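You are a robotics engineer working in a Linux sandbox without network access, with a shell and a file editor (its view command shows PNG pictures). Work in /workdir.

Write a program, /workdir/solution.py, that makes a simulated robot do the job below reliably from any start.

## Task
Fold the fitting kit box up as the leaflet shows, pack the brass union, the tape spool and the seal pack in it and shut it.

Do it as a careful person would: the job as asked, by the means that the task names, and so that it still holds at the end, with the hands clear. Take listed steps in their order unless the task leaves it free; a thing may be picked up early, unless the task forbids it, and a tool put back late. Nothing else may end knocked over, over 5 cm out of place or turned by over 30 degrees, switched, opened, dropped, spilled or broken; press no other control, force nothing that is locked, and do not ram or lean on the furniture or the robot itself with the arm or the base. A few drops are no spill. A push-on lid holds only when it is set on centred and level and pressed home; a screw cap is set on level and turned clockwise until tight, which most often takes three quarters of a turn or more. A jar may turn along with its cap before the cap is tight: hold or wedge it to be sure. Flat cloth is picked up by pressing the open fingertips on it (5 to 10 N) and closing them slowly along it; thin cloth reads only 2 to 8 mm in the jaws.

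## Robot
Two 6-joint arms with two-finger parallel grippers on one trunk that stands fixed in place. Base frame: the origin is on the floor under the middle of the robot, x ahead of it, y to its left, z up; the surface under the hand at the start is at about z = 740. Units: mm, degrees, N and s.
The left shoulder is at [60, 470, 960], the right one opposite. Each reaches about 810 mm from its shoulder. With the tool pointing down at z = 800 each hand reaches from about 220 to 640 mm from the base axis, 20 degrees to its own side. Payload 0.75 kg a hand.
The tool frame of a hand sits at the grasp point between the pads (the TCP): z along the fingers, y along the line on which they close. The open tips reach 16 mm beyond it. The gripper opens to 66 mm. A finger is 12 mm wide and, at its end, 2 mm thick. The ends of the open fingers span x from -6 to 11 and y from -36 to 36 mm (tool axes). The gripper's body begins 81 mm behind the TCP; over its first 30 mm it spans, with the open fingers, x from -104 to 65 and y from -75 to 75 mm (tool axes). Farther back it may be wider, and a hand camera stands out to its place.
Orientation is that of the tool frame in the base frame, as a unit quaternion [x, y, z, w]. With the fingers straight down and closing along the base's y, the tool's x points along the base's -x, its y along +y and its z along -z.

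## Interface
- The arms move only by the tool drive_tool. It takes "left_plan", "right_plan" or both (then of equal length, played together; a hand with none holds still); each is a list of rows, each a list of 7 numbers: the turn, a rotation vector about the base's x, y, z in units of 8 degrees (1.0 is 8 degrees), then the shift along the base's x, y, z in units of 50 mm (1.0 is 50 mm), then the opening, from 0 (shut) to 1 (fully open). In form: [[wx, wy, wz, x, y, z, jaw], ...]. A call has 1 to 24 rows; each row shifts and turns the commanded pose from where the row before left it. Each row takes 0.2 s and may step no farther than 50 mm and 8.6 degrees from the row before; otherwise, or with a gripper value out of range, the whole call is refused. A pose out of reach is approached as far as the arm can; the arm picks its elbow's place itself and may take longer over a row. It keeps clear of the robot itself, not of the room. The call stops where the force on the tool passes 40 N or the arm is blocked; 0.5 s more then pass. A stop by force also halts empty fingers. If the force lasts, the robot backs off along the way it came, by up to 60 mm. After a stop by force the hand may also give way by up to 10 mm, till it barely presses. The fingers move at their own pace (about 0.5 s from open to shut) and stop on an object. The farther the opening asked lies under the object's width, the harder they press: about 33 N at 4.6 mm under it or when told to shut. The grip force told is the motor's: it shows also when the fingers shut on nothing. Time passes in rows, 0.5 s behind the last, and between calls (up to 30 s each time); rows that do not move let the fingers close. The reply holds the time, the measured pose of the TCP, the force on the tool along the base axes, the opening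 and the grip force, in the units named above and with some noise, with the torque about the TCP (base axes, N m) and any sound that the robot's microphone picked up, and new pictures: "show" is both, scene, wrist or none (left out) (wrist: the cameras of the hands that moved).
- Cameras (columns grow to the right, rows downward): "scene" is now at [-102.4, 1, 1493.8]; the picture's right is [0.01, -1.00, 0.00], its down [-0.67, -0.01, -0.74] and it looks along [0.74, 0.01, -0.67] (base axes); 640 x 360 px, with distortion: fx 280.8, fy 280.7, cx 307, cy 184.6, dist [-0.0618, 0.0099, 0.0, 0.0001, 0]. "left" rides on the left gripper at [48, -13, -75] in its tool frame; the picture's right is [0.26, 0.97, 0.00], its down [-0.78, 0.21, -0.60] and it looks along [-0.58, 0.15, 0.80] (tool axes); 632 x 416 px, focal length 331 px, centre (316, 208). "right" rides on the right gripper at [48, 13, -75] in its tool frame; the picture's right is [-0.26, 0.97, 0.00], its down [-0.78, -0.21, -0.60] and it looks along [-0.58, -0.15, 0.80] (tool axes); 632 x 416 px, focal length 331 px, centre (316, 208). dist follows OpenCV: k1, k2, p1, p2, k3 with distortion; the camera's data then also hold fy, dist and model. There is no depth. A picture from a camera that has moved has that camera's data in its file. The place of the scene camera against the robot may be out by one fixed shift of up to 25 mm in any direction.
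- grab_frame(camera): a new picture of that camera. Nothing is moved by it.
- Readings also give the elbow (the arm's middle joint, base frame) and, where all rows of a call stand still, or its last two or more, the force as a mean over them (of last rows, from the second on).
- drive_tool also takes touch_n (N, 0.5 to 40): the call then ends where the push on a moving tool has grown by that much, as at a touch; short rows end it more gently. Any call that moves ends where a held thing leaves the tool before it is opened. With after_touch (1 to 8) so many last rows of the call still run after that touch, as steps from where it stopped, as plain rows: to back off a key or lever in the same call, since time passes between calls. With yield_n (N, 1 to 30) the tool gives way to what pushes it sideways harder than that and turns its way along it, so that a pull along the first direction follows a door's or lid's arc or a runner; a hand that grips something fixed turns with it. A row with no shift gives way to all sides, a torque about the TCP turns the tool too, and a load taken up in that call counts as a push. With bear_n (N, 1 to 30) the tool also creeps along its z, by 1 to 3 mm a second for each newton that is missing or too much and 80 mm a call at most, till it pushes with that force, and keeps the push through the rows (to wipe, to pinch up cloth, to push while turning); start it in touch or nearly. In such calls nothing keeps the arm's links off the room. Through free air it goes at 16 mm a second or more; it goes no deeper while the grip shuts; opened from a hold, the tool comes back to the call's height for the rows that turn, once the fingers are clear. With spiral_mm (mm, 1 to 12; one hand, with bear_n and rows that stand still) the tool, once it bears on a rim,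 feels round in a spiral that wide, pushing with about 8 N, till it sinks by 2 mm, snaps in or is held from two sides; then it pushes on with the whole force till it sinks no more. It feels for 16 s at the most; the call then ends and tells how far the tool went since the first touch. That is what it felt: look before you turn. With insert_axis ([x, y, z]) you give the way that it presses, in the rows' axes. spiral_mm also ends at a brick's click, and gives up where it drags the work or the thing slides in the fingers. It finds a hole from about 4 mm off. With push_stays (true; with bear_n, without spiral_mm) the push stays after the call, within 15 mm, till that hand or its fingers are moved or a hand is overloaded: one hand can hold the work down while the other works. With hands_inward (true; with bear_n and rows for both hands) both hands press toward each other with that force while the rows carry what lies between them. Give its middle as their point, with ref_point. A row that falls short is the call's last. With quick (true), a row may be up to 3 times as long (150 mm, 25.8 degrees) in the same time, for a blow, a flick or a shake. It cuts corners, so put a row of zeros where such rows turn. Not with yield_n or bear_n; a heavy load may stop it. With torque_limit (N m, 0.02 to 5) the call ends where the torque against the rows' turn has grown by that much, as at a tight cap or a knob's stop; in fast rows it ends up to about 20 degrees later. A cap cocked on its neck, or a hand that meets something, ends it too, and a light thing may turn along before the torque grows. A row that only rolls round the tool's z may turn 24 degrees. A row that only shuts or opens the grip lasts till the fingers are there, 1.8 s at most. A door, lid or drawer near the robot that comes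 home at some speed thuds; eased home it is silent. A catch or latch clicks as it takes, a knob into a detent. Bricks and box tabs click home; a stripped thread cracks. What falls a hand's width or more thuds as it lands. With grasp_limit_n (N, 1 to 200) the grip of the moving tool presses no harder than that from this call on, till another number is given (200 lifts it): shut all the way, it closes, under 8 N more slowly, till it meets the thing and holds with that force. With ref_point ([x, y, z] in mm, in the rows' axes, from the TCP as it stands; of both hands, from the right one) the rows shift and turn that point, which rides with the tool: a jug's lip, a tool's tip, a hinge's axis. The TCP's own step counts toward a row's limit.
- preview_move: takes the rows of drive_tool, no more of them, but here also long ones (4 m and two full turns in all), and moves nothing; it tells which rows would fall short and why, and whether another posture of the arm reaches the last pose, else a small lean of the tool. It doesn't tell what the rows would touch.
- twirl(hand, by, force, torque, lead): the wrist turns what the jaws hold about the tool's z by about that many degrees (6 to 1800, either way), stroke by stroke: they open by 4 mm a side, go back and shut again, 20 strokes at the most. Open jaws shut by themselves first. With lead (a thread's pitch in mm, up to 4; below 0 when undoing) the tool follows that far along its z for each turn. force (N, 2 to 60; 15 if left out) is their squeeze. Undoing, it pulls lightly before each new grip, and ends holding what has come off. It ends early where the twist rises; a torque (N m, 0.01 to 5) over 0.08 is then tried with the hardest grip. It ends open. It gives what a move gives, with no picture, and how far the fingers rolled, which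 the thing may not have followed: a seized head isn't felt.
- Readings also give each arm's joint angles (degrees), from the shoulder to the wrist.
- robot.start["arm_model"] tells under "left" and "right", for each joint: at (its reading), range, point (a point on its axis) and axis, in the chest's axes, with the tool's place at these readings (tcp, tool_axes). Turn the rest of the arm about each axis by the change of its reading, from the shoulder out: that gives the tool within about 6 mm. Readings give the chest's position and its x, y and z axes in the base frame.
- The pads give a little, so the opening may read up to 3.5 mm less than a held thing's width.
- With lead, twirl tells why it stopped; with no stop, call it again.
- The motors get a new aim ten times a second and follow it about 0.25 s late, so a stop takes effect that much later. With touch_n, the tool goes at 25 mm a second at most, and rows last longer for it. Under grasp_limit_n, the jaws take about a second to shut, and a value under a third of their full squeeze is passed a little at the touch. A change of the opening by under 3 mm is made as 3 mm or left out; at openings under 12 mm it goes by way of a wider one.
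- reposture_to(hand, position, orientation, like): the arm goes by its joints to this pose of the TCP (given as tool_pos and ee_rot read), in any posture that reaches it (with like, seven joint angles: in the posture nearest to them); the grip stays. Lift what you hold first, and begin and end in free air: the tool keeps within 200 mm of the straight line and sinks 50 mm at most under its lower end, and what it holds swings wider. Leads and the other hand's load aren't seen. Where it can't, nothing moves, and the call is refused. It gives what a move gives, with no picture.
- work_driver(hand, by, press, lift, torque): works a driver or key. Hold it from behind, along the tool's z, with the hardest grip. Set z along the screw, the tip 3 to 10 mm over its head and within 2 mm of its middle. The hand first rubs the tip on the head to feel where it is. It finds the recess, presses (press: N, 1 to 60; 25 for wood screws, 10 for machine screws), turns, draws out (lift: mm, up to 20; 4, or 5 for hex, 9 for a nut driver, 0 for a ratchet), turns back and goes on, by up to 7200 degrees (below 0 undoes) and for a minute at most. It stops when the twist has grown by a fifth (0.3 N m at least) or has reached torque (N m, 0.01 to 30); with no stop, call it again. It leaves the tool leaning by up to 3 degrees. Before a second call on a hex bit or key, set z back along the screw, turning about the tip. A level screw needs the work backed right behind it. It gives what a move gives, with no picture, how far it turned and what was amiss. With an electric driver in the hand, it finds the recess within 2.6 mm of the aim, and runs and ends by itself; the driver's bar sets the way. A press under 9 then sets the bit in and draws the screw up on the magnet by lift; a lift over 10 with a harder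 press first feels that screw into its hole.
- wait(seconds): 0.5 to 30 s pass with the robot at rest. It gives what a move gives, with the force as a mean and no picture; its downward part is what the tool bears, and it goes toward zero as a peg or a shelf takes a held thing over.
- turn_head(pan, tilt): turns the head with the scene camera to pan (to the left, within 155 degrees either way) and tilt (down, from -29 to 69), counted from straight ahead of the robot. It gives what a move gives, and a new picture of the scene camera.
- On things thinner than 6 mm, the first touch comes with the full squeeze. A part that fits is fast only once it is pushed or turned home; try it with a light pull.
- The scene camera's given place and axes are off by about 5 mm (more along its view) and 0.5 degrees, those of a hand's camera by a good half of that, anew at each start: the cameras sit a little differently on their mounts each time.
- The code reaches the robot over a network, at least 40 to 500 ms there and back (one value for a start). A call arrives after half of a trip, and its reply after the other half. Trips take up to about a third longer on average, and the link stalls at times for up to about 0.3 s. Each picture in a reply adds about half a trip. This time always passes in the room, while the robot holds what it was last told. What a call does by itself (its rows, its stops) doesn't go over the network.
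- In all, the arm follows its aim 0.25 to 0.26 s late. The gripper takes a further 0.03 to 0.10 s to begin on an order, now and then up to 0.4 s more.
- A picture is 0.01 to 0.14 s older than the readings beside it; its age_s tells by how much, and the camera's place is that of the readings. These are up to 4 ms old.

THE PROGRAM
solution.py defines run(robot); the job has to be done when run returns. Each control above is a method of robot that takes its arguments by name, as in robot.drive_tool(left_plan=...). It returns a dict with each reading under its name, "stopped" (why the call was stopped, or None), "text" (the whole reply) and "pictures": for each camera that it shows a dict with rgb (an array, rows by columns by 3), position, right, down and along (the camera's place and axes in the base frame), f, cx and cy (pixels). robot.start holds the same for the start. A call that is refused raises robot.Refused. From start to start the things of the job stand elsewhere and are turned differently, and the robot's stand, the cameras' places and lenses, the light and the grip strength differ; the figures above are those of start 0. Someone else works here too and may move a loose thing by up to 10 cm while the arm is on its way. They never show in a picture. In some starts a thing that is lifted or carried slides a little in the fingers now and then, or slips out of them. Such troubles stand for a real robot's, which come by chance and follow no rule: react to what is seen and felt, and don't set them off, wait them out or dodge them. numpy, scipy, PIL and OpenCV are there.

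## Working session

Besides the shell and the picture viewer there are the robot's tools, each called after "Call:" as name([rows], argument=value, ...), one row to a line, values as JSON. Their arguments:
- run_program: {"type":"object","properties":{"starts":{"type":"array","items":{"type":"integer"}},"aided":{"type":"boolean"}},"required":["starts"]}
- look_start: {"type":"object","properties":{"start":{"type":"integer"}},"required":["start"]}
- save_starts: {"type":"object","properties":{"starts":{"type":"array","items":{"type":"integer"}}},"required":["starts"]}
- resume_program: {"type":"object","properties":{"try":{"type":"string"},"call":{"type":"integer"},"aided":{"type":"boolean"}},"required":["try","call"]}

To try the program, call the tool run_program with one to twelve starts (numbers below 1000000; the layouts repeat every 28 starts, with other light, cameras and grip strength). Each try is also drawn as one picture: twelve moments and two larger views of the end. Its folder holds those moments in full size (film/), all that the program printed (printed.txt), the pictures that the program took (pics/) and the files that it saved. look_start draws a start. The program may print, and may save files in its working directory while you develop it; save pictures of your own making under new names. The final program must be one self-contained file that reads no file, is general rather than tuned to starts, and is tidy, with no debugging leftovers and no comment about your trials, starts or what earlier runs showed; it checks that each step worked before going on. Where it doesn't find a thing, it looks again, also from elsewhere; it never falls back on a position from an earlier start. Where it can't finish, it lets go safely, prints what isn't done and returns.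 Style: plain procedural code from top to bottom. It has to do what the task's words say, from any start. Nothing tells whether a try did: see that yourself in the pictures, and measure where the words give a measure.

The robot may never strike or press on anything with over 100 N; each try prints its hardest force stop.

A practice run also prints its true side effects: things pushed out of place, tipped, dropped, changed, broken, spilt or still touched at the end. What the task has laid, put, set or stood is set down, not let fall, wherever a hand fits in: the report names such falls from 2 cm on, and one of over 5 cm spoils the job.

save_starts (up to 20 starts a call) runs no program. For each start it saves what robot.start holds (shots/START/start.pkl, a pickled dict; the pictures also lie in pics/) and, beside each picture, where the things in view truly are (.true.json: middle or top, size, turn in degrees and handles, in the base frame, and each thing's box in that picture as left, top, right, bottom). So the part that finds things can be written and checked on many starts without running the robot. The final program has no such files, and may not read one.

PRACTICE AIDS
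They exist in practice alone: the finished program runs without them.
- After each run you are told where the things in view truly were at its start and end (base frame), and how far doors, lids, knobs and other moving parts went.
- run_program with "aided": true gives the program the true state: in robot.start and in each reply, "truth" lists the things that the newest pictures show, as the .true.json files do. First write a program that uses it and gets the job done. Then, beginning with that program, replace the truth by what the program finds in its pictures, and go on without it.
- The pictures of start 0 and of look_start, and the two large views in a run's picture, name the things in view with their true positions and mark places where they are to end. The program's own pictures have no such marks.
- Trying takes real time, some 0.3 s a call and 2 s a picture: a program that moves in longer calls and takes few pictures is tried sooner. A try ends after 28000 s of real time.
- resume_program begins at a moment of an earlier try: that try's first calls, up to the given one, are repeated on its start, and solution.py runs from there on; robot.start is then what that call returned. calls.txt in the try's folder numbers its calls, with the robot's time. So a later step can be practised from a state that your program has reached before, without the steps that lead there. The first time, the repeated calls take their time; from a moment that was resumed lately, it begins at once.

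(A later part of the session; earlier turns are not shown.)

```bash
cd /workdir; cat src/c_see.py
```

```text
# ---------------------------------------------------------------- the box as panels on hinges

def whole(half):
    return half + [(-x, y) for x, y in half[::-1]]


def make_panels():
    """For each panel: its parent, a point on its hinge, the way it lies from there, its outline when flat."""
    panels = {
        'floor': (None, None, None, whole([(81.5, -81.5), (81.5, 81.5)])),
        'front': ('floor', (0, -81.5), -Y, whole([(83, -132.5), (83, -81.5)])),
        'top': ('front', (0, -132.5), -Y, whole([(78.7, -139.3), (79, -132.5)])),
        'inner': ('top', (0, -139.3), -Y, whole([(27.3, -188.4), (29.3, -191.4), (60.4, -191.4), (62.4, -188.4),
                                                 (75.8, -188.4), (78.7, -139.3)])),
        'back': ('floor', (0, 81.5), Y, whole([(81.6, 81.5), (81.6, 132.5)])),
        'lid': ('back', (0, 132.5), Y, whole([(77.8, 132.5), (77.8, 285.5)])),
        'flap': ('lid', (0, 285.5), Y, whole([(72.4, 285.5), (60.6, 329)]))}
    for m in (1, -1):
        panels['side', m] = ('floor', (m * 81.5, 0), m * X,
                             [(m * x, y) for x, y in ((81.5, -78.8), (132.5, -78.8), (132.5, 78.8), (81.5, 78.8))])
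        panels['wing', m] = ('lid', (m * 77, 0), m * X,
                             [(m * x, y) for x, y in ((77, 139), (87.3, 141.2), (99.4, 151.3), (110.6, 167.6),
                                                      (120.1, 186.3), (120.1, 262.7), (77, 279.8))])
        for e, end in ((-1, 138.1), (1, 136.6)):
            panels['ear', m, e] = (('side', m), (0, e * 78.1), e * Y,
                                   [(m * x, e * y) for x, y in ((85, 78.1), (130.7, 78.1), (130.7, end - 20.2),
                                                                (120.6, end), (85, end))])
    return panels


def make_rim():
    """Points along the edges of the panels: panel's number, place, outward direction."""
    rim = []
    for number, (_, _, _, outline) in enumerate(PANELS.values()):
        corners = np.c_[outline, np.full(len(outline), 1.5)]
        sense = np.sign(cv2.contourArea(np.float32(outline), True))
        for a, b in zip(corners, np.roll(corners, -1, 0)):
            length = np.linalg.norm(b - a)
            rim += [(number, a + (b - a) * t, sense * np.cross(b - a, Z) / length)
                    for t in np.linspace(0, 1, int(length / 6) + 2)[1:-1]]
    return [np.array(column) for column in zip(*rim)]


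PANELS = make_panels()
RIM_PANEL, RIM_POINT, RIM_OUT = make_rim()

# The state holds the box's x, y and yaw, its hinge angles, and the errors of joints and cameras (shift, turn).
POSE = slice(0, 3)
HINGE = {name: 2 + number for number, name in enumerate(PANELS) if number}
JOINTS = {'left': slice(17, 23), 'right': slice(23, 29)}
MOUNT = {'left': slice(29, 35), 'right': slice(35, 41), 'scene': slice(41, 47)}
JITTER = slice(47, 54)  # errors of a single picture: shift, turn, and how far its blur widens the card


def start_estimate():
    spread = np.r_[50, 50, 20, [.3] * 14, [.5, .7, .7, 1, 1, 4] * 2, [3, 3, 3, .4, .4, .4] * 2,
                   12, 12, 12, .5, .5, .5, [1] * 7]
    EST.update(state=np.zeros(len(spread)), cover=np.diag(spread ** 2))


def assume(where, value, spread):
    """Start afresh for some entries of the state."""
    index = np.atleast_1d(np.arange(len(EST['state']))[where])
    EST['state'][index] = value
    EST['cover'][index] = 0
    EST['cover'][:, index] = 0
    EST['cover'][index, index] = np.square(spread)


def angle(name):
    return EST['state'][HINGE[name]]


def panel_frames(state):
    """Turns and shifts that take each panel from the flat blank to where it is."""
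    frames = {'floor': (rz(state[2]), np.array([state[0], state[1], TABLE]))}
    for name, index in HINGE.items():
        parent, point, out, _ = PANELS[name]
        turn = rx(out[1] * state[index]) if out[1] else ry(-out[0] * state[index])
        axes, origin = frames[parent]
        point = np.array([*point, 1.5])
        frames[name] = (axes @ turn, origin + axes @ (point - turn @ point))
    return [np.array(column) for column in zip(*frames.values())]


# ---------------------------------------------------------------- pictures

GRID_MM = 3
GRID = np.dstack(np.meshgrid(np.arange(120, 800, GRID_MM), np.arange(-660, 661, GRID_MM), TABLE, indexing='ij'))
# An open finger in tool axes: a hull round it, and its straight edges (from, to, outward, number of points).
FINGER = np.array([(x, y, 19) for x in (-5, 12) for y in (30, 38)] + [(x, y, -40) for x in (-24, 24) for y in (33, 62)])
FINGER_EDGES = (((-1.45, 33, 16), (-14.74, 36.36, -24), -X, 12), ((-1.45, 33, 16), (8.56, 33, 16), Z, 5),
                ((8.56, 34.29, 16), (16.84, 50.77, -24), X + Y, 12))


def given_camera(picture):
    mirror = LINK['mirror']
    return mirror @ picture['position'], mirror @ np.array([picture['right'], picture['down'], picture['along']]).T


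def note_mounts(start):
    """Where the hand cameras sit on their tools."""
    mirror = LINK['mirror']
    for hand in SIDE:
        name = real_name(hand)
        axes = mirror @ Rotation.from_quat(start[name + '_ee_rot']).as_matrix() @ mirror
        eye, view = given_camera(start['pictures'][name])
        ARM[hand]['mount'] = (axes.T @ (eye - mirror @ start[name + '_tool_pos']), axes.T @ view)


def camera_pose(shot, state):
    camera, jitter = shot['camera'], state[JITTER]
    fault = state[MOUNT[camera]]
    eye, view = shot['eye'] + fault[:3], turn_by(fault[3:]) @ shot['view']
    if camera in SIDE:
        place, axes = tool_pose(camera, shot['joints'] + state[JOINTS[camera]])
        eye, view = place + axes @ eye, axes @ view
    return eye + jitter[:3], turn_by(jitter[3:6]) @ view


def project(shot, eye, view, points):
    seen = (points - eye) @ view
    flat = np.clip(seen[..., :2] / np.maximum(seen[..., 2:], 5), -2, 2)
    square = (flat ** 2).sum(-1, keepdims=True)
    return flat * (1 + shot['dist'][0] * square + shot['dist'][1] * square ** 2) * shot['f'] + shot['centre']


def sample(image, pixels, outside=0):
    return map_coordinates(image, [pixels[..., 1], pixels[..., 0]], order=1, cval=outside)


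def top_view(shot, image, height=0):
    """An image of the shot laid out on the grid, as if all in it were that high over the table."""
    pixels = project(shot, *camera_pose(shot, EST['state']), GRID + height * Z).astype(np.float32)
    return cv2.remap(image, pixels[..., 0], pixels[..., 1], cv2.INTER_LINEAR)


def develop(camera, picture):
    """A picture with its camera, its colours as shares of the table's, and where it shows card."""
    eye, view = given_camera(picture)
    shot = dict(camera=camera, eye=eye, view=view, f=picture['f'], dist=picture.get('dist', (0, 0)),
                centre=np.array([picture['cx'], picture['cy']]) - .5)
    rgb = cv2.GaussianBlur(picture['rgb'].astype(np.float32), (0, 0), .7)
    clear = np.ones(rgb.shape[:2], np.float32)
    if camera in SIDE:
        shot['eye'], shot['view'] = ARM[camera]['mount']
        axes = view @ shot['view'].T
        shot['joints'] = joints_for(camera, eye - axes @ shot['eye'], axes, ARM[camera]['read'])
        for side in (1, -1):
            corners = project(shot, shot['eye'], shot['view'], FINGER * [1, side, 1])
            cv2.fillConvexPoly(clear, cv2.convexHull(corners.astype(np.int32)), 0)
    assume(JITTER, 0, [.7] * 3 + [.15 if camera in SIDE else .03] * 3 + [.4])
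    colours = top_view(shot, rgb * clear[..., None])[(GRID[..., 0] > 310) & (GRID[..., 0] < 700)]
    colours = colours[(colours.min(1) > 50) & (colours[:, 0] < 1.17 * colours[:, 2])]
    shot['rgb'] = rgb = rgb / (np.median(colours, 0) if len(colours) > 100 else 128)
    warm, light = rgb[..., 0] - rgb[..., 2], rgb.mean(2)
    card = np.where(warm > np.maximum(.17 * light, .12), 1, np.where(light < .5, 0, -1))
    shot.update(warm=warm, light=light, clear=clear, card=clear * np.float32(card))
    return shot


def shoot(camera):
    name = real_name(camera)
    return develop(camera, LINK['robot'].grab_frame(camera=name)['pictures'][name])


def draw_box(shot, state):
    """The pixels that the box covers."""
    eye, view = camera_pose(shot, state)
    mask = np.zeros(shot['card'].shape, np.float32)
    for (_, _, _, outline), axes, origin in zip(PANELS.values(), *panel_frames(state)):
        corners = np.array([(x, y, z) for x, y in outline for z in (0, 3)]) @ axes.T + origin
        hull = cv2.convexHull((16 * project(shot, eye, view, corners)).astype(np.int32))
        cv2.fillConvexPoly(mask, hull, 1, shift=4)
    return mask


def edge_normals(pixels, along, out):
    normals = (along - pixels)[:, ::-1] * [1, -1]
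    return normals * (np.sign(((out - pixels) * normals).sum(1)) / (np.linalg.norm(normals, axis=1) + 1e-9))[:, None]


def rim_pixels(shot, state, panel, points):
    turns, shifts = panel_frames(state)
    return project(shot, *camera_pose(shot, state), np.einsum('nij,nj->ni', turns[panel], points) + shifts[panel])


def card_edges(shot, state):
    """The box's outline in the shot: its pixels for any state, their normals, and how well an edge there shows."""
    turns, shifts = panel_frames(state)
    turns, shifts = turns[RIM_PANEL], shifts[RIM_PANEL]
    to_eye = camera_pose(shot, state)[0] - shifts - np.einsum('nij,nj->ni', turns, RIM_POINT)
    distance = np.linalg.norm(to_eye, axis=1)
    facing = (to_eye * turns[:, :, 2]).sum(1) / distance
    points = RIM_POINT + 1.5 * np.sign(facing)[:, None] * Z
    pixels, along, out = (rim_pixels(shot, state, RIM_PANEL, points + d) for d in (0, np.cross(RIM_OUT, Z), RIM_OUT))
    normals = edge_normals(pixels, along, out)
    thickness = 3 * shot['f'] / distance[:, None] + 1.5
    chosen = ((abs(facing) > .15) & (sample(draw_box(shot, state), pixels + normals * thickness, 1) < .1)
              & (sample(shot['clear'], pixels) > .9))

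    def contrast(profile, half):
        inside, beyond = profile('card', -half - 1), profile('card', half + thickness[chosen])
        drop = profile('warm', -half) - profile('warm', half)
        return drop * (inside > .5) * (beyond < -.5), (inside != 0) & (beyond != 0)

    return lambda guess: rim_pixels(shot, guess, RIM_PANEL[chosen], points[chosen]), normals[chosen], contrast


def finger_edges(shot, state):
    """The same for the open fingers in their own camera's shot."""
    points, along, out = (np.array([np.multiply(v, [1, side, 1]) for side in (1, -1) for v in column]) for column in zip(
        *[(point, np.subtract(end, start), outward) for start, end, outward, count in FINGER_EDGES
          for point in np.linspace(start, end, count + 2)[1:-1]]))

    def pixels(guess, shift=0):
        fault = guess[MOUNT[shot['camera']]]
        return project(shot, shot['eye'] + fault[:3], turn_by(fault[3:]) @ shot['view'], points + shift)

    def contrast(profile, half):
        inside = profile('light', -half - 1)
        return (profile('light', half) - profile('light', -half)) * (inside > 0) * (inside < .7), inside > 0

    return pixels, edge_normals(pixels(state), pixels(state, along / 20), pixels(state, out)), contrast


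def fit(shot, edges=card_edges):
    """Fit the estimate to edges in the shot.  Returns the share of them that agrees; a poor fit is not kept."""
    prior, cover = EST['state'], EST['cover']
    state, knowledge, steps = prior.copy(), np.linalg.inv(cover), np.linspace(-1, 1, 41)
    for narrowing in (1, .8, .55, .35, .2, .1, .05, 0, 0):
        pixels, normals, contrast = edges(shot, state)
        if len(normals) < 30:
            return 0
        expected = pixels(state)
        slopes = np.array([((pixels(state + step) - expected) * normals).sum(1) + step[-1]
                           for step in .01 * np.eye(len(state))]).T / .01
        reach = np.clip(2.5 * narrowing * np.sqrt(((slopes @ cover) * slopes).sum(1)), 2.5, 60)
        offsets = reach[:, None] * steps

        def profile(image, shift):
            return sample(shot[image], expected[:, None] + normals[:, None] * (offsets + state[-1] + shift)[..., None])

        strength, in_view = contrast(profile, np.maximum(reach / 20, .8)[:, None])
        strength = strength * (1 - .4 * steps ** 2)
        miss, found = offsets[np.arange(len(offsets)), strength.argmax(1)], strength.max(1) > .07
        tolerance, change = np.maximum(reach / 4, .6), np.zeros(len(state))
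        for _ in range(4):
            weight = .3 * found / (tolerance ** 2 + (miss - slopes @ change) ** 2)
            gained = knowledge + slopes.T @ (slopes * weight[:, None])
            change = np.linalg.solve(gained, slopes.T @ (weight * miss) + knowledge @ (prior - state))
        state = state + change
    in_view = in_view[:, len(steps) // 2]
    share = (found & (abs(miss) < 1.2) & in_view).sum() / max(in_view.sum(), 30)
    if share > .5:
        EST.update(state=state, cover=np.linalg.inv(gained))
    return share


def search_box(shot, yaws):
    """Find the box anywhere on the table, as it is folded now, by matching its shape."""
    evidence, best = top_view(shot, shot['card']), (-np.inf,)
    for yaw in yaws:
        state = np.r_[420, 0, yaw, EST['state'][3:]]
        shape = top_view(shot, draw_box(shot, state))
        left, top, width, height = cv2.boundingRect(np.uint8(shape > .5))
        scores = cv2.matchTemplate(np.pad(evidence, 50), shape[top:top + height, left:left + width], cv2.TM_CCORR)
        _, score, _, (column, row) = cv2.minMaxLoc(scores)
        best = max(best, (score, 420 + GRID_MM * (row - 50 - top), GRID_MM * (column - 50 - left), yaw))
    assume(POSE, best[1:], [12, 12, 3])
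```

```bash
cd /workdir; cat dev/steps.py
```

```text
PRESS=18
OTHER={'left':'right','right':'left'}
def cs(a): return np.cos(np.radians(a)),np.sin(np.radians(a))
def low(R,toward=None):
    """lowest corner of the fingertips, of the finger that lies toward the given direction"""
    return (10 if R[2,0]<0 else 0,0 if toward is None else 33*np.sign(R[:,1]@toward),16)
def hold(h,p,R,press=PRESS,up=80):
    swing(h,np.add(p,[0,0,up]),R,low(R),0); way(h,np.add(p,[0,0,10]),mm=25); way(h,p,force=(0,0,-2),mm=3); way(h,force=(0,0,-press),rows=3)
def unhold(h,up=90):
    way(h,force=(0,0,0),rows=2); way(h,tip_at(h,aim=True)[0]+[0,0,up],mm=25)
def push(h,p,force,**kw):
    """hand h pushes, the other hand braces the box against it"""
    way(h,p,force=force,**kw); n=len(ARM[h]['queue'])-len(ARM[OTHER[h]]['queue'])
    way(OTHER[h],force=(-.6*force[0],-.6*force[1],-PRESS),rows=max(n,1))
def drag(x,y,yaw):
    spots={'left':((0,-120,3),tool(115,10)),'right':((0,120,3),tool(-115,10))}
    for h in SIDE: hold(h,*spots[h],press=15)
    go(); st('down','lr')
    t0=BOX['t'].copy(); a0=np.degrees(np.arctan2(BOX['R'][1,0],BOX['R'][0,0])); da=(yaw-a0+180)%360-180; d=np.array([x,y,740])-t0
    n=int(max(np.linalg.norm(d)/10,abs(da)/3))+1
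    for t in np.arange(1,n+1)/n:
        BOX.update(t=t0+d*t,R=rz(a0+da*t))
        for h in SIDE:
            v=spots[h][0]-tip_at(h,aim=True)[0]; way(h,*spots[h],force=v/np.linalg.norm(v)*4+[0,0,-15],mm=99,deg=99)
    go(); st('dragged','lr')
    for h in SIDE: unhold(h)
    go(); st('up')
def crack(h,hinge,out,length,R,F=14,top=28):
    """friction lift of a flat flap whose edge lies length beyond hinge along out; leaves it a little raised"""
    hinge,out=np.array(hinge,float),np.array(out,float); up=np.array([0,0,1.]); edge=hinge+out*length
    swing(h,edge+out*8+up*70,R,low(R,out),1)
    way(h,edge+out*7+up*10,mm=20); way(h,edge+out*6,force=-3*up,mm=3); go(1)
    push(h,edge-out,-5*out-2*up,mm=4); push(h,None,-F*out-up,rows=3)
    for a in np.arange(4,top+30,4):
        c,s=cs(a); r=out*c+up*s; push(h,hinge+length*r,-F*out+up*min(a,12)/4,mm=20)
        if a>=top:
            go(); st('cracked',h[0])
            if tip_at(h)[0][2]>length*cs(top-2)[1]: break
    push(h,tip_at(h)[0]+out*(10+length*(1-c)),np.zeros(3),rows=2); go(); st('let go')
def fold_side(m,t=8,top=150,F=12):
    h='left'; out=np.array([m,0,0.]); up=np.array([0,0,1.]); R=ry(m*5)@tool(90,15 if m>0 else 25,180)
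    hold('right',(-50*m,35,3),tool(-90,20,180)); go(); setbox()
    crack(h,(81.5*m,-20,0),out,51,R); setbox()
    way(h,(m*140,-20,8),mm=10); way(h,(m*139,-20,1),mm=4); push(h,(m*131,-20,1),-5*out,mm=4)
    for a,H in ((20,10),(32,10),(45,8),(60,6),(75,5),(90,4.5)):
        c,s=cs(a); push(h,(m*(83+51*c),-20,51*s-np.interp(a,[20,90],[8,13])),-H*out,mm=6)
        if a==45: go(); st('45','l')
    for a in (105,120,135):
        c,s=cs(a); push(h,(m*(81.5+38*c+1.5*s),-20,1.5+38*s-1.5*c),4.5*np.array([-m*s,0,c]),mm=6)
    c,s=cs(top); push(h,(m*(81.5+38*c+1.5*s),-20,1.5+38*s-1.5*c),F*np.array([-m*s,0,c]),rows=3)
    go(); st('over','l'); wait(t); st('waited')
    push(h,(m*112,-20,45),np.zeros(3),mm=10); way(h,(m*100,-50,100)); unhold('right',70); go(); st('free')
def roll_ok(h,poses,margin=6):
    q=[ik(h,BOX['t']+BOX['R']@(p-R@[5,0,16]),BOX['R']@R) for p,R in poses]
    if any(x is None for x in q): return False
    q5=np.array(q)[:,5]-ARM[h]['off'][5]
    return abs(q5).max()<175-margin and abs(np.diff(q5)).max()<90
def fold_ear(m,e,top=154):
    h='left' if e<0 else 'right'; hinge=np.array([m*81.5,e*78.1,0]); arm=np.array([0,e*39,31.])
    a0,R=next((a0,R) for a0 in range(-25,30,5) for R in (tool(90*e,0,0),tool(90*e,0,180)) if roll_ok(h,[(hinge+rz(m*e*a)@arm,rz(m*e*a)@R) for a in np.linspace(a0,top,9)]))
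    T=rz(m*e*a0); print('ear',m,e,a0)
    swing(h,hinge+T@arm+[0,0,65],T@R,(5,0,16),1); way(h,hinge+T@arm,mm=20); way(h,jaw=0,rows=3); go(1); st('grip',h[0])
    for a in np.linspace(a0,top,22)[1:]:
        T=rz(m*e*a); way(h,hinge+T@arm,T@R,deg=8.5)
    go(); st('bent',h[0]); wait(9)
    for a in np.linspace(top,90,8)[1:]: T=rz(m*e*a); way(h,hinge+T@arm,T@R,deg=10,force=(-2*m,0,-1))
    way(h,rows=2); way(h,jaw=.35,rows=3,force=(0,0,0)); way(h,hinge+T@arm+[0,0,70],mm=20); go(); st('free')
def fold_front():
    h='left'; R=lambda t:tool(90,t,-90); fw=np.array([0,1.,0]); up=np.array([0,0,1.])
    crack(h,(0,-81.5,0),-fw,106.9,R(10),F=9,top=44); setbox()
    tip=(5,33*np.sign(R(0)[1,1]),16)
    way(h,(0,-215,60),R(35),tip=tip,jaw=0); way(h,(0,-195,10),R(50)); way(h,(0,-170,10),mm=15)
    for a in range(20,91,10):
        c,s=cs(a); push(h,(0,-83-82*c,1.5+82*s),2.5*(fw*s+up*c),mm=20)
    push(h,None,2.5*fw,jaw=.85,rows=7); go(); st('upright','l')
    for t in range(10,91,10):
        c,s=cs(t); r=np.interp(t,[0,40],[33,40]); push(h,(0,-81.5+r*s-1.5*c,52.5+r*c+1.5*s),6*(fw*c-up*s),R=R(50-t/9),mm=8)
        if t in (40,90): go(); st(f't{t}','l')
    wait(3)
    push(h,(0,-58,78),np.zeros(3),mm=8); go(); st('eased','l')
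def roll_front():
    h='left'; R=lambda t:tool(90,t,-90); fw=np.array([0,1.,0]); up=np.array([0,0,1.])
    for f in range(0,91,10):
        c,s=cs(f); t=np.interp(f,[0,30,60,90],[40,25,12,0]); y=-74.7+33*c+1.5*s
        push(h,(0,y-1,52.5-33*s+1.5*c),-5*up*c,R=R(t),jaw=(y+83)/cs(t)[0]/66,mm=6)
        if f in (0,30,60,70,80,90): go(1); st(f'f{f}','l')
    push(h,None,0*up,jaw=0.05); go(2); st('pinched','l')
    push(h,None,0*up,jaw=.4,rows=3); go(1); st('open','l'); pic('left')
def slide(h,p,press=14):
    """drag the pressed fingertip to p"""
    p=np.array(p,float)
    for _ in range(3):
        v=(p-tip_at(h)[0])*[1,1,0]; d=np.linalg.norm(v)
        if d<5: break
        way(h,force=v/d*6+[0,0,-press],rows=2); way(h,tip_at(h,aim=True)[0]+v,mm=8); go(); st('slid',h[0])
    way(h,np.r_[tip_at(h)[0][:2],p[2]],force=(0,0,-press),rows=2); go()
X,Y,Z=np.eye(3)
def lid_axes(b):
    c,s=cs(b); return np.array([0,81.5,1.5]),np.array([0,c,s]),np.array([0,-s,c])
def frame(z,x):
    return np.array([x,np.cross(z,x),z]).T
def lift_edge(h,at,out,R,F,top,V=3,t=0):
    """friction lift: at(a) is the place of the edge at the fold angle a, out its outward direction"""
    swing(h,at(0)+out*8+Z*70,R(0),low(R(0),out),1)
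    way(h,at(0)+out*7+Z*12,mm=20); way(h,at(0)+out*6,force=-4*Z,mm=3); go(2); st('landed',h[0])
    dz=Z*np.clip(tip_at(h)[0][2],-3,4)
    push(h,at(0)+dz+out*3,-Z,rows=2); push(h,at(0)+dz-out,-5*out,mm=2); push(h,None,-F*out,rows=3); go(1); st('pushing',h[0])
    for a in np.arange(4,top+30,4):
        n=at(a+1)-at(a); push(h,at(a)+dz,-F*out+n/np.linalg.norm(n)*V*min(a/12,1),R=R(a),mm=20)
        if a>=top:
            go(); st('cracked',h[0])
            if tip_at(h)[0][2]>(at(top-2)+dz)[2]: break
    if t: wait(t); st('waited')
    push(h,tip_at(h)[0]+out*12,np.zeros(3),rows=2); go(); st('let go')
def tray(pitch,**kw):
    T=rx(pitch); o=np.array([0,-83,0]); way('left',o+T@[0,5,12]+Z*min(pitch,4),T@tool(90,0,-90),**kw)
def grip_tray():
    swing('left',(0,-78,85),tool(90,0,-90),(5,0,16),.6); tray(0,mm=15); way('left',jaw=0,rows=3); go(1); st('tray','l')
def raise_back():
    h='right'; R=tool(-90,80,90)
    swing(h,(0,330,260),tool(-90,60,90),(5,0,16),0); way(h,(0,370,170),R); go()
    for p in range(5,41,5): tray(p,force=0*Z)
    go(); st('tipped','l')
    def spot(p,b):
        o,s,n=lid_axes(b); return np.array([0,-83,0])+rx(p)@(o+s*150-n*2+[0,83,0])
    way(h,spot(40,-9)); go(); st('behind','r')
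    for p in range(35,-1,-5): tray(p); way(h,spot(p,np.interp(p,[0,40],[65,-9])),mm=99)
    way('left',force=-PRESS*Z,rows=2); go(); st('down','lr')
    for b in (73,80,86,90): way(h,spot(0,b),force=lid_axes(b)[2]*1.5)
    go(); st('upright','r'); wait(8)
    for b in (75,60,45,30): way(h,spot(0,b),force=0*Z)
    way(h,spot(0,30)+[0,130,30]); way(h,(0,360,200),tool(-90,55,90)); go(); st('free','r')
def fold_wing(m,b0=44,top=135,lean=15,t=9):
    h='right'; c,d=cs(lean); a0,b1=(0,60) if m>0 else (20,50)
    def at(a,b,depth=166):
        o,s,n=lid_axes(b); r=m*X*cs(a)[0]+n*cs(a)[1]; return o+m*77*X+s*depth+r*32,frame(-s*c-r*d,r*c-s*d)
    R=at(a0,b0)[1]
    swing(h,at(0,b0,275)[0],R,(5,0,16),1); way(h,at(0,b0)[0],mm=25); way(h,jaw=0,rows=3); go(1); st('grip','r')
    for a in np.linspace(a0,top,18)[1:]: way(h,*at(a,np.interp(a,[0,60],[b0,b1])),deg=8.5)
    go(); st('bent','r'); wait(t)
    for u in np.linspace(0,1,7)[1:]: way(h,*at(top*(1-.4*u),b1+(b0-b1)*u),deg=10)
    way(h,jaw=.4,rows=3); way(h,*at(.6*top,b0,275),mm=25); go(); st('free')
def fold_flap(b0=44,b1=12,top=138,t=9):
    h='right'
    def at(b,a,r=22):
        o,s,n=lid_axes(b); f=s*cs(a)[0]+n*cs(a)[1]; return o+s*204+f*r,frame(-f,X)
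    swing(h,*at(b0,0,75),(5,0,16),1); way(h,*at(b0,0),mm=25); way(h,jaw=0,rows=3); go(1); st('grip','r')
    for u in np.linspace(0,1,16)[1:]: way(h,*at(b0+(b1-b0)*u,top*u),deg=8.5)
    go(); st('bent','r'); wait(t)
    for u in np.linspace(0,1,7)[1:]: way(h,*at(b1+(b0-b1)*u,top*(1-.4*u)),deg=8.5)
    way(h,jaw=.4,rows=3); way(h,*at(b0,.6*top,75),mm=25); go(); st('free')
def crease_wing(m,b0=38,b1=62,a0=78,top=165,t=8,r=31):
    h='right'; c,d=cs(15)
    def at(a,b,depth=163,back=0):
        o,s,n=lid_axes(b); ch,sh=cs(a/2); w=-m*X*sh+n*ch
        return dict(p=o+m*77*X+s*depth+w*(r*sh-1.5*ch-back),R=frame(-s*c+w*d,-w*c-s*d),jaw=(2*r*ch+3*sh)/66)
    k=at(a0,b0,270,8); swing(h,k['p'],k['R'],(0,0,16),1); way(h,at(a0,b0,163,8)['p'],mm=25); go(); st('around','r')
    way(h,**at(a0,b0),rows=2); way(h,**at(a0+5,b1),mm=15); go(); st('raised','r')
    for a in np.linspace(a0+5,top,10)[1:]:
        way(h,**at(a,b1),rows=2)
        if abs(a-120)<5 or abs(a-140)<5: go(); st(f'a{a:.0f}','rl')
    go(1); st('shut','rl'); wait(t); st('waited')
    for a in np.linspace(top,85,6)[1:]: way(h,**at(a,b1))
    way(h,**{**at(85,b0,163,8),'jaw':1}); way(h,at(85,b0,270,8)['p'],mm=25); go(); st('free')
def lid_at(b,l):
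    """hinge, direction and inner normal of the lid"""
    o,s,n=lid_axes(b); return (o+51*s,*lid_axes(b+l)[1:])
def close_lid(b0=38,f0=62):
    RL=tool(90,50,180); RR=lambda t:tool(-90,t,90); tipB=(5,33*np.sign(RR(0)[:,1]@-Y),16)
    swing('left',(0,-120,110),RL,(5,0,16),1); way('left',(0,-100,44)); way('left',(0,-85,42),force=Y*.5,mm=5)
    def spot(b,l,r):
        o,s,n=lid_at(b,l); return o+s*r-n*1.5
    swing('right',(0,350,220),RR(60),tipB,0); way('right',spot(b0-14,0,134)+[0,60,0],RR(78)); way('right',spot(b0-8,0,134)); go(); st('behind','lr')
    for b in np.linspace(b0,90,7): way('right',spot(b,0,np.interp(b,[b0,90],[134,100])),force=lid_axes(b)[2]*1.5,mm=20)
    way('left',force=Y*1.5,rows=6); go(); st('upright','lr')
    for l in range(5,63,3):
        r=np.interp(l,[0,30],[100,57]); F=np.interp(l,[0,16,40],[150,260,200])/r; n=lid_at(90,l)[2]
        way('right',spot(90,l,r),RR(np.interp(l,[0,30,45,62],[78,45,37,31])),jaw=np.interp(l,[14,45],[0,1]),force=n*F,mm=99,deg=99); way('left',force=-Y*(n@Y)*F)
        if l in (17,29,38,47,62): go(1); st(f'l{l}','lr')
def tuck(f0=62):
    RL=tool(90,50,180); RR=lambda t:tool(-90,t,90)
    def flap(l,f,r=26,off=0):
        o,s,n=lid_at(90,l); d,m=lid_axes(90+l+f)[1:]; return o+153*s+d*r-m*(1.5+off+5*abs(RL[:,0]@m)),m
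    def vee(l,F,brace):
        o,s,n=lid_at(90,l); B=o+57*s-1.5*n; t=np.degrees(np.arccos((83-B[1])/66))
        way('right',B,RR(t),force=n*F-Y*brace,mm=99,deg=99)
    way('left',(0,-125,60),force=0*Y); way('left',(0,-120,125)); way('left',flap(62,f0,off=10)[0]); vee(62,3,0); go(1); st('ready','lr')
    for u in np.linspace(0,1,11):
        l=62+6*u; p,m=flap(l,f0+(108-f0)*u); F=min(u*2.5,1)*6; way('left',p,force=m*F,mm=99); vee(l,3*(1-u),F*m[1])
        if abs(u-.5)<.01 or u==1: go(1); st(f'u{u}','lr')
    for u in np.linspace(0,1,6)[1:]:
        l=68+11*u; p,m=flap(l,108-8*u); way('left',p,force=m*6-Z,mm=99); vee(l,3*u,6*m[1])
    go(1); st('in','lr')
```

```bash
cd /workdir; cat dev/exp.py dev/mot.py dev/dry.py dev/mk.sh; cat tmp/t2.py; ls runs | tail -30
```

```text
import pickle,base64
np.set_printoptions(linewidth=200,suppress=True,precision=1)
def setbox():
    if S.get('calls') and S['r']['time_s']==0: return
    T={x['name']:x for x in S['r']['truth']}; A=[0j]; B=[complex(*T['fitting kit box']['centre'][:2])]
    for n,p in {'front wall':-81.5j,'back wall':81.5j,'right side':81.5,'left side':-81.5}.items():
        if 'fitting kit box '+n in T: A.append(p); B.append(complex(*T['fitting kit box '+n]['pivot'][:2]))
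    A=np.array(A);B=np.array(B); z=((B-B.mean())*np.conj(A-A.mean())).sum()+3000*np.exp(1j*np.radians(T['fitting kit box']['yaw'])); z/=abs(z); c=B.mean()-z*A.mean()
    BOX['t']=np.array([c.real,c.imag,740.]); BOX['R']=rz(np.degrees(np.angle(z)))
SH={'inner wall':'iw','wall top':'wt','front wall':'fw','right front ear':'rfe','left front ear':'lfe','right back ear':'rbe','left back ear':'lbe','right side':'rs','left side':'ls','right lid wing':'rw','left lid wing':'lw','back wall':'bw','lid':'lid','lid flap':'fl'}
ANG={}
def st(tag,hands='',only=None):
    r=S['r']; s=f"#{S.get('calls',0)} {tag}"; f=lambda v:' '.join(f'{x:.0f}' for x in v)
    for h in SIDE:
        if h[0] in hands:
            p,R=tip_at(h); pa,Ra=tip_at(h,aim=True)
            s+=f" {h[0]}:{p} e[{f(p-pa)}] r[{f(Rot.from_matrix(R@Ra.T).as_rotvec(degrees=True))}] F[{f(BOX['R'].T@r[h+'_wrist_force'])}] g{r[h+'_grip_width']:.0f}"
    for x in r.get('truth',[]):
        if x['name']=='fitting kit box':
            d=BOX['R'].T@(x['centre']-BOX['t']); y=(x['yaw']-np.degrees(np.arctan2(BOX['R'][1,0],BOX['R'][0,0]))+180)%360-180
            if max(abs(d[0]),abs(d[1]),abs(d[2]-1),abs(y),x['tilt'])>1.4: s+=f" box[{f(d)}] {y:.0f} t{x['tilt']}"
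        if 'now' in x:
            k=SH[x['name'][16:]]
            if abs(x['now']-ANG.get(k,0))>.7: s+=f" {k}={x['now']:.0f}"; ANG[k]=x['now']
    print(' '.join(s.split()))
def pic(*cams):
    for c in cams: S['robot'].grab_frame(camera=c); S['calls']=S.get('calls',0)+1
def wait(t): S['r']=S['robot'].wait(seconds=t); S['calls']+=1
OFF13={'left':[0.14,0.07,-0.06,-0.42,0.11,-4.33],'right':[0.03,-0.58,0.45,0.9,-0.88,5.17]}
def begin13(robot):
    init(robot)
    for h in SIDE: ARM[h]['off']=np.array(OFF13[h])
    if STATE:
        S['calls'],a,b=pickle.loads(base64.b64decode(STATE)); ARM.update({h:dict(v,queue=[]) for h,v in a.items()}); BOX.update(b)
    else: setbox()
def cam_tool(h):
    s=SIDE[h]; return np.array([48.4,-12.8*s,-74.5]),np.array([[.256*s,.9667,0],[-.776,.2055*s,-.596],[-.576,.1525*s,.803]]).T
def savelog(): pickle.dump(S['log'],open('log.pkl','wb'))
def run(robot):
    begin13(robot)
    try: main()
    finally: savelog()
FRICTION=np.array([.17,.68,.45,.12,.15,.28]); SAG=np.array([0,.15,.16,.75,.3,0])
KP=np.array([78,220,230,52,88,20.])
S={'log':[]}
ARM={}
BOX={'t':np.zeros(3),'R':np.eye(3)}
def init(robot):
    S['robot']=robot; S['r']=robot.start
    for h in SIDE:
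        q=qread(h); pc,Rc=fk(h,q-SAG*grav(h,q))
        ARM[h]=dict(cmd=(pc,DOWN),off=np.zeros(6),slack=np.zeros(6),jaw=1.,q=q,force=np.zeros(3),tip=np.array([5,0,16.]),queue=[],last=None)
def qread(h):
    q=ik(h,*pose(S['r'],h),joints(S['r'],h))
    return joints(S['r'],h) if q is None else q
def true_pose(h): return fk(h,qread(h)+ARM[h]['off'])
def tool(az,tilt,roll=0): return rz(az)@ry(-tilt)@DOWN@rz(roll)
def in_box(p,R): return BOX['R'].T@(p-BOX['t']),BOX['R'].T@R
def tip_at(h,tip=None,aim=False):
    A=ARM[h]; p,R=in_box(*fk(h,(A['q'] if aim else qread(h))+A['off']))
    return p+R@(np.array(A['tip'] if tip is None else tip)*[1,A['jaw'],1]),R
def queue_row(h,q,jaw,force,grip=None):
    A=ARM[h]; A['slack']=np.clip(A['slack']+(q-A['q'])*4,-FRICTION,FRICTION)
    tau=jac(h,q).T@np.r_[force,np.cross(fk(h,q)[1]@(A['tip']*[1,jaw,1]),force)]/1000
    if (q<LIM[:,0]+1).any() or (q>LIM[:,1]-1).any(): raise ValueError(f'{h} joint limit {q}')
    A.update(q=q,jaw=jaw,force=force)
    A['queue'].append((*fk(h,q-SAG*grav(h,q)+A['slack']+np.degrees(tau/KP)),jaw if grip is None else grip))
def way(h,p=None,R=None,tip=None,jaw=None,force=None,mm=30,deg=6,rows=1,grip=None):
    A=ARM[h]
    if tip is not None: A['tip']=np.array(tip,float)
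    p0,R0=tip_at(h,aim=True); j0,f0=A['jaw'],A['force']
    p=p0 if p is None else np.array(p,float); R=R0 if R is None else R
    jaw=j0 if jaw is None else jaw; f=f0 if force is None else BOX['R']@np.array(force,float)
    w=Rot.from_matrix(R@R0.T).as_rotvec()
    n=int(np.ceil(max(np.linalg.norm(p-p0)/mm,np.degrees(np.linalg.norm(w))/deg,rows)))
    for t in np.arange(1,n+1)/n:
        Rt=BOX['R']@Rot.from_rotvec(w*t).as_matrix()@R0; j=j0+(jaw-j0)*t
        q=ik(h,BOX['t']+BOX['R']@(p0+(p-p0)*t)-Rt@(A['tip']*[1,j,1]),Rt,A['q']+A['off'])
        if q is None or (q<LIM[:,0]).any() or (q>LIM[:,1]).any() or abs(q-A['off']-A['q']).max()>60: raise ValueError(f'{h} out of reach {p0+(p-p0)*t} {q} {A["q"]}')
        queue_row(h,q-A['off'],j,f0+(f-f0)*t,grip)
def swing(h,p,R,tip=None,jaw=None,mm=40,deg=8):
    A=ARM[h]
    if tip is not None: A['tip']=np.array(tip,float)
    jaw=A['jaw'] if jaw is None else jaw; R=BOX['R']@R
    q1=ik(h,BOX['t']+BOX['R']@np.array(p,float)-R@(A['tip']*[1,jaw,1]),R)
    if q1 is None: raise ValueError(f'{h} out of reach {p}')
    q0=A['q']; q1=q1-A['off']; P=[fk(h,q0+(q1-q0)*t) for t in np.linspace(0,1,11)]
    n=int(10*max(max(np.linalg.norm(b[0]-a[0])/mm,np.degrees(Rot.from_matrix(b[1]@a[1].T).magnitude())/deg) for a,b in zip(P,P[1:])))+1
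    for t in np.arange(1,n+1)/n: queue_row(h,q0+(q1-q0)*t,jaw,np.zeros(3))
def go(hold=0,**kw):
    import re
    hands=[h for h in SIDE if ARM[h]['queue']]; n=max(len(ARM[h]['queue']) for h in hands)+hold; aims={}
    for h in SIDE:
        A=ARM[h]; Q=A['queue'] or [(*A['cmd'],A.get('grip',0 if S['r'][h+'_grip_force']>3 else A['jaw']))]; aims[h]=Q+Q[-1:]*(n-len(Q)); A['queue']=[]; A['grip']=Q[-1][2]
    i=0
    while i<n:
        rows={h:[] for h in hands}; index=[]
        while i<n:
            step={h:(Rot.from_matrix(aims[h][i][1]@ARM[h]['cmd'][1].T).as_rotvec(degrees=True),aims[h][i][0]-ARM[h]['cmd'][0]) for h in hands}
            k=int(max(max(np.linalg.norm(w)/8.5,np.linalg.norm(d)/49.5) for w,d in step.values()))+1
            if index and len(index)+k>24: break
            for h,(w,d) in step.items(): rows[h]+=[[*(w/8/k),*(d/50/k),aims[h][i][2]]]*k; ARM[h]['cmd']=aims[h][i][:2]
            index+=[i]*k; i+=1
        S['r']=r=S['robot'].drive_tool(**{h+'_plan':v for h,v in rows.items()},**kw); S['calls']=S.get('calls',0)+1
        extra=[l for l in r['text'].split('\n') if l and not l.startswith(('stop','left_','right_','time','chest','head','left joints','right joints','truth'))]
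        if extra: print('TEXT',extra)
        if r['stopped']:
            print('STOP',r['stopped'][:70])
            for h in SIDE: q=qread(h); ARM[h]['cmd']=fk(h,q-SAG*grav(h,q))
            if 'left the tool' in r['stopped']:
                m=re.search(r'row (\d+)',r['stopped']); i=min(index[min(int(m[1]),len(index))-1]+1 if m else n,n-1); hands=list(SIDE); continue
            for h in SIDE: ARM[h].update(q=qread(h),force=np.zeros(3),slack=np.zeros(6))
            break
    S['log'].append((S['calls'],{h:dict(ARM[h]) for h in SIDE},dict(BOX),{k:v for k,v in r.items() if k not in ('pictures','text')}))
    return r
"""dry run of solution.py on an ideal robot: reach and hand-hand clearance"""
import sys,pickle,numpy as np,runpy,io,contextlib
from scipy.spatial import cKDTree
from scipy.spatial.transform import Rotation as Rot
def boxpts(x,y,z,s=7):
    g=[np.linspace(a,b,max(2,int(abs(b-a)/s)+1)) for a,b in (x,y,z)]; P=np.stack(np.meshgrid(*g,indexing='ij'),-1); m=np.zeros(P.shape[:3],bool)
    m[[0,-1]]=m[:,[0,-1]]=m[:,:,[0,-1]]=True; return P[m]
def handpts(side,jaw):
    P=[boxpts((-17,28),(-75,75),(-105,-78)),boxpts((42,68),(-15*side-13,-15*side+13),(-98,-72)),boxpts((-38,16),(-18,18),(-145,-105)),boxpts((-106,-36),(-27,27),(-150,-95)),boxpts((-30,30),(-35,35),(-225,-145))]
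    for z in np.arange(16,-78,-5.):
        x=[np.interp(-z,[-16,50,78],v) for v in ([0,-18,-17],[10,35,28])]; y=[np.interp(-z,[-16,50,78],v) for v in ([0,3,3],[1.5,23,23])]
        F=boxpts(x,y,(z,z),5)+[0,33*jaw,0]; P+=[F,F*[1,-1,1]]
    return np.vstack(P)
def main(start=13,file='solution.py',quiet=True):
    G=runpy.run_path(file); G=G['run'].__globals__; s=pickle.load(open(f'/workdir/shots/{start}/start.pkl','rb'))
    import json
    s['truth']=json.load(open(f'/workdir/shots/{start}/pics/000_scene.true.json'))['things']
    ARM=G['ARM']; hist={'left':[],'right':[]}; cur={}; qr=G['queue_row']; n=[0]
    def queue_row(h,q,jaw,*a): qr(h,q,jaw,*a); hist[h].append((q,jaw))
    G['queue_row']=queue_row; G['savelog']=lambda:0
    if G.get('STATE'): G['setbox']=lambda:0
    class R:
        start=s
        class Refused(Exception): pass
        def reply(self):
            r=dict(s); r['text']=''
            for h in ARM:
                q=ARM[h]['q']; p,M=G['fk'](h,q); r[h+'_tool_pos']=p; r[h+'_ee_rot']=Rot.from_matrix(M).as_quat(); r[h+'_joint angles']=np.insert(q,2,0); r[h+'_grip_width']=66*ARM[h]['jaw']
            return r
        def drive_tool(self,**k):
            n[0]+=1; best=(999,0); low=999; plat=999; reach=0; q1=-99; q4=999
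            for h in ARM: cur.setdefault(h,(ARM[h]['q'],ARM[h]['jaw']))
            for i in range(max(map(len,hist.values()))):
                P={}
                for h in ARM:
                    if i<len(hist[h]): cur[h]=hist[h][i]
                    q,j=cur[h]; p,M,J,_=G['fk'](h,q+ARM[h]['off'],True); H=handpts(G['SIDE'][h],j); P[h]=H@M.T+p
                    low=min(low,P[h][H[:,2]<-40,2].min()-740); reach=max(reach,np.linalg.norm(J[4]-J[0])); q1=max(q1,q[1]); q4=min(q4,abs(q[4]))
                    plat=min(plat,np.linalg.norm(np.maximum(P[h][:,[0,2]]-[180,835],0),axis=1).min())
                    P[h]=np.vstack([P[h]]+[J[4]+(J[2]-J[4])*t+d for t in np.linspace(0,1,15) for d in np.vstack([np.eye(3),-np.eye(3)])*28])
                d=cKDTree(P['left']).query(P['right'])[0].min(); best=min(best,(d,i))
            for h in hist: hist[h].clear()
            if best[0]<25 or low<10 or plat<15 or reach>592 or q1>66 or q4<15: print(f'call {n[0]} hands {best[0]:.0f}@{best[1]} low {low:.0f} platform {plat:.0f} reach {reach:.0f} q1 {q1:.0f} q4 {q4:.0f}',file=sys.stderr)
            return self.reply()
        def wait(self,**k): n[0]+=1; return self.reply()
        def grab_frame(self,**k): n[0]+=1; return s
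    with contextlib.redirect_stdout(io.StringIO() if quiet else sys.stdout): G['run'](R())
    print('dry ok',n[0],'calls')
if __name__=='__main__': main(int(sys.argv[1]) if len(sys.argv)>1 else 13)
#!/bin/bash
# mk.sh experiment.py [rundir call]
cd /workdir; cat dev/kin.py dev/mot.py dev/exp.py dev/steps.py $1 > solution.py
python3 - "$2" "$3" >> solution.py <<'P'
import sys,pickle,base64
if sys.argv[1]:
    L=[x for x in pickle.load(open(f'runs/{sys.argv[1]}/log.pkl','rb')) if x[0]<=int(sys.argv[2])]; x=L[-1]
    print('STATE=',base64.b64encode(pickle.dumps((int(sys.argv[2]),)+x[1:3])))
else: print('STATE=None')
P
import pickle,json,sys,time,glob
exec(''.join(open(f'src/{n}.py').read() for n in ('a_arm','b_move','c_see')))
np.set_printoptions(linewidth=220,suppress=True,precision=1)
s=int(sys.argv[1]); d=f'runs/005_start{s}/pics/'
def load(f):
    p=json.load(open(f[:-4]+'.json')); p['rgb']=cv2.imread(f)[...,::-1].copy(); return p
st=pickle.load(open(f'shots/{s}/start.pkl','rb')); T={x['name']:x for x in json.load(open(f'shots/{s}/pics/000_scene.true.json'))['things']}
b=T['fitting kit box']; tr=np.r_[b['centre'][:2],b['yaw']%360]
start_estimate(); connect(None,st,False); note_mounts(st)
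for h in SIDE: ARM[h]['read']=None
shot=develop('scene',load(d+'003_scene.png')); search_box(shot,range(0,360,4)); fit(shot)
def overlay(shot,name):
    im=(shot['rgb']*110).clip(0,255).astype('u1')[...,::-1].copy(); im[shot['clear']==0]//=2
    for u in np.vstack([e(shot,EST['state'])[0](EST['state']) for e in (card_edges,finger_edges)]): cv2.circle(im,tuple(np.int32(u*16)),16,(0,0,255),-1,shift=4)
    cv2.imwrite(name,im)
done=set()
for f in sorted(glob.glob(d+'*.png')):
    n,h=f[len(d):-4].split('_')
    if n=='000' or h=='scene': continue
    shot=develop(h,load(f)); x0=EST['state'].copy(); sf=fit(shot,finger_edges) if h not in done else 0; done.add(h); sh=fit(shot); x=EST['state']
    def tip(x):
        e,v=camera_pose(shot,x); A=v@(turn_by(x[MOUNT[h]][3:])@shot['view']).T; return rz(-x[2])@(e+A@(PAD_END-shot['eye']-x[MOUNT[h]][:3])-[x[0],x[1],0])
    print(n,h[0],f'{sf:.2f} {sh:.2f}','dtip',tip(x)-tip(x0),'box',x[:3]-tr,x[JOINTS[h]],x[MOUNT[h]][:3], shot['joints'].round().astype(int))
    if n in('004','012','024','051','057','049'): overlay(shot,f'tmp/o{n}.png')
print(EST['state'][17:47].round(2).tolist()); print(np.sqrt(np.diag(EST['cover']))[17:47].round(2).tolist())
023_start13
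024_start13
025_start13
026_start13
027_start13
028_start13
029_start13
030_start13
031_start13
032_start13
033_start13
034_start13
035_start13
036_start13
037_start13
038_start13
039_start13
040_start13
041_start13
042_start13
043_start13
044_start13
045_start13
046_start13
047_start13
048_start13
049_start13
050_start13
051_start13
052_start13
```

```bash
cd /workdir; for r in 040 042 052; do echo "=== $r"; awk '/^def main/,0' runs/${r}_start13/solution.py | grep -v '^STATE'; done; ls runs/052_start13; cat runs/052_start13/printed.txt | head -40
```

```text
=== 040
def main():
    setbox(); st('start','l')
    h='left'; R=lambda t:tool(90,t,-90); fw=np.array([0,1.,0]); up=np.array([0,0,1.])
    outer=(5,-33*np.sign(R(0)[1,1]),16)
    way(h,tip=outer,rows=1)
    for i in range(4):
        g=S['r']['left_grip_width']
        push(h,(0,-84,14),0*up,jaw=min(g+8,34)/66,R=R(0),rows=3); go(1)
        push(h,None,0*up,jaw=g/66,grip=0,rows=3); go(1); st('pinched','l')
        g=S['r']['left_grip_width']; th=np.degrees(np.arctan((g-8)/38))
        push(h,(0,-83,14),0*up,jaw=g/66,grip=0,R=R(th*.8),deg=2); go(1); st(f'rocked {th:.0f}','l')
        if S['r']['left_grip_width']<10.5: break
    push(h,(0,-90,14),0*up,jaw=.4,R=R(0),rows=5); go(1); st('open','l'); pic('left')
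=== 042
def main():
    setbox(); st('start','l')
    h='left'; R=lambda t:tool(90,t,-90); fw=np.array([0,1.,0]); up=np.array([0,0,1.])
    way(h,(0,-79,20),tip=(5,0,16),rows=3); go(1)
    way(h,jaw=9/66,grip=0,rows=5); go(2,grasp_limit_n=14); st('pinched','l'); print(S['r']['left_grip_force'])
    for F in (5,10,15,20,25):
        way(h,(0,-79,18),force=-F*up,grip=0,rows=2); go(1); st(f'F{F}','l')
        if tip_at(h)[0][2]<9: break
    way(h,tip_at(h)[0],force=0*up,grip=0,rows=2); go(1); st('off','l')
    way(h,jaw=.4,rows=3); go(1,grasp_limit_n=200); st('open','l')
    way(h,tip_at(h,aim=True)[0]*[1,1,0]+up*72,mm=15); go(); st('up','l')
    swing(h,(0,-77,75),tool(90,0,180),(5,0,16),0); way(h,(0,-77,56),mm=5); go(1); st('touch','l')
    for F in (8,16,24):
        way(h,(0,-77,54),force=-F*up,rows=2); go(1); st(f'F{F}','l')
    unhold(h,60); go(); st('free')
=== 052
def main():
    setbox(); st('start')
    RR=lambda t:tool(-90,t,90)
    def vee(l,F,brace):
        o,s,n=lid_at(90,l); B=o+57*s-1.5*n; t=np.degrees(np.arccos((83-B[1])/66))
        way('right',B,RR(t),force=n*F-Y*brace,mm=99,deg=99)
    for l in (76,79,82): vee(l,8,5)
    go(1); st('82','lr')
    way('left',force=0*Y,rows=2); vee(82,8,0); way('left',(0,-110,75)); way('left',(0,-170,130)); go(1); st('left off','lr')
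    for l in (85,88,90): vee(l,10,0)
    go(1); st('90','lr'); vee(90,16,0); go(2); st('90+','lr'); wait(5); st('w')
    vee(90,0,0); way('right',tip_at('right',aim=True)[0]+[0,20,20]); way('right',(0,120,170)); go(); st('free'); wait(10); st('w'); pic('left','right')
calls.txt
film
film.png
log.pkl
pics
printed.txt
solution.py
#151 start wt=89 fl=123 iw=90 fw=90 bw=90 lid=74 lbe=90 rbe=90 lw=95 rw=94 ls=91
#152 82 l:[ 4.9 -59.1 55. ] e[6 5 -1] r[1 -0 -1] F[2 -3 6] g66 r:[-0.6 25.7 64. ] e[-1 0 2] r[-0 -0 -0] F[10 14 14] g66 fl=140 lid=80
#153 left off l:[ -0.3 -169.7 128.3] e[-0 0 -2] r[0 -0 -0] F[-6 4 -4] g66 r:[ 3.4 22. 55.4] e[3 -3 -7] r[1 -1 0] F[1 1 4] g66 box[2 -10 1] -0 t0 bw=88 lid=93 rs=90 fl=87
#154 90 l:[ -0.1 -169.9 128.3] e[-0 0 -2] r[0 -0 -0] F[-5 4 -6] g66 r:[ 3.4 21.5 52.7] e[3 -3 -1] r[-0 -0 0] F[5 3 14] g66 box[2 -10 1] -0 t0 bw=89 lid=94 fl=86
#155 90+ l:[ -0. -170. 128.3] e[-0 -0 -2] r[0 -0 -0] F[-5 4 -6] g66 r:[ 3.2 21. 52.7] e[3 -3 -1] r[-0 -0 0] F[3 2 19] g66 box[2 -10 1] -0 t0 fl=87
#156 w box[2 -10 1] -0 t0
#157 free box[2 -10 1] -0 t0 fl=85 bw=88 lid=95
#158 w box[2 -10 1] -0 t0
```

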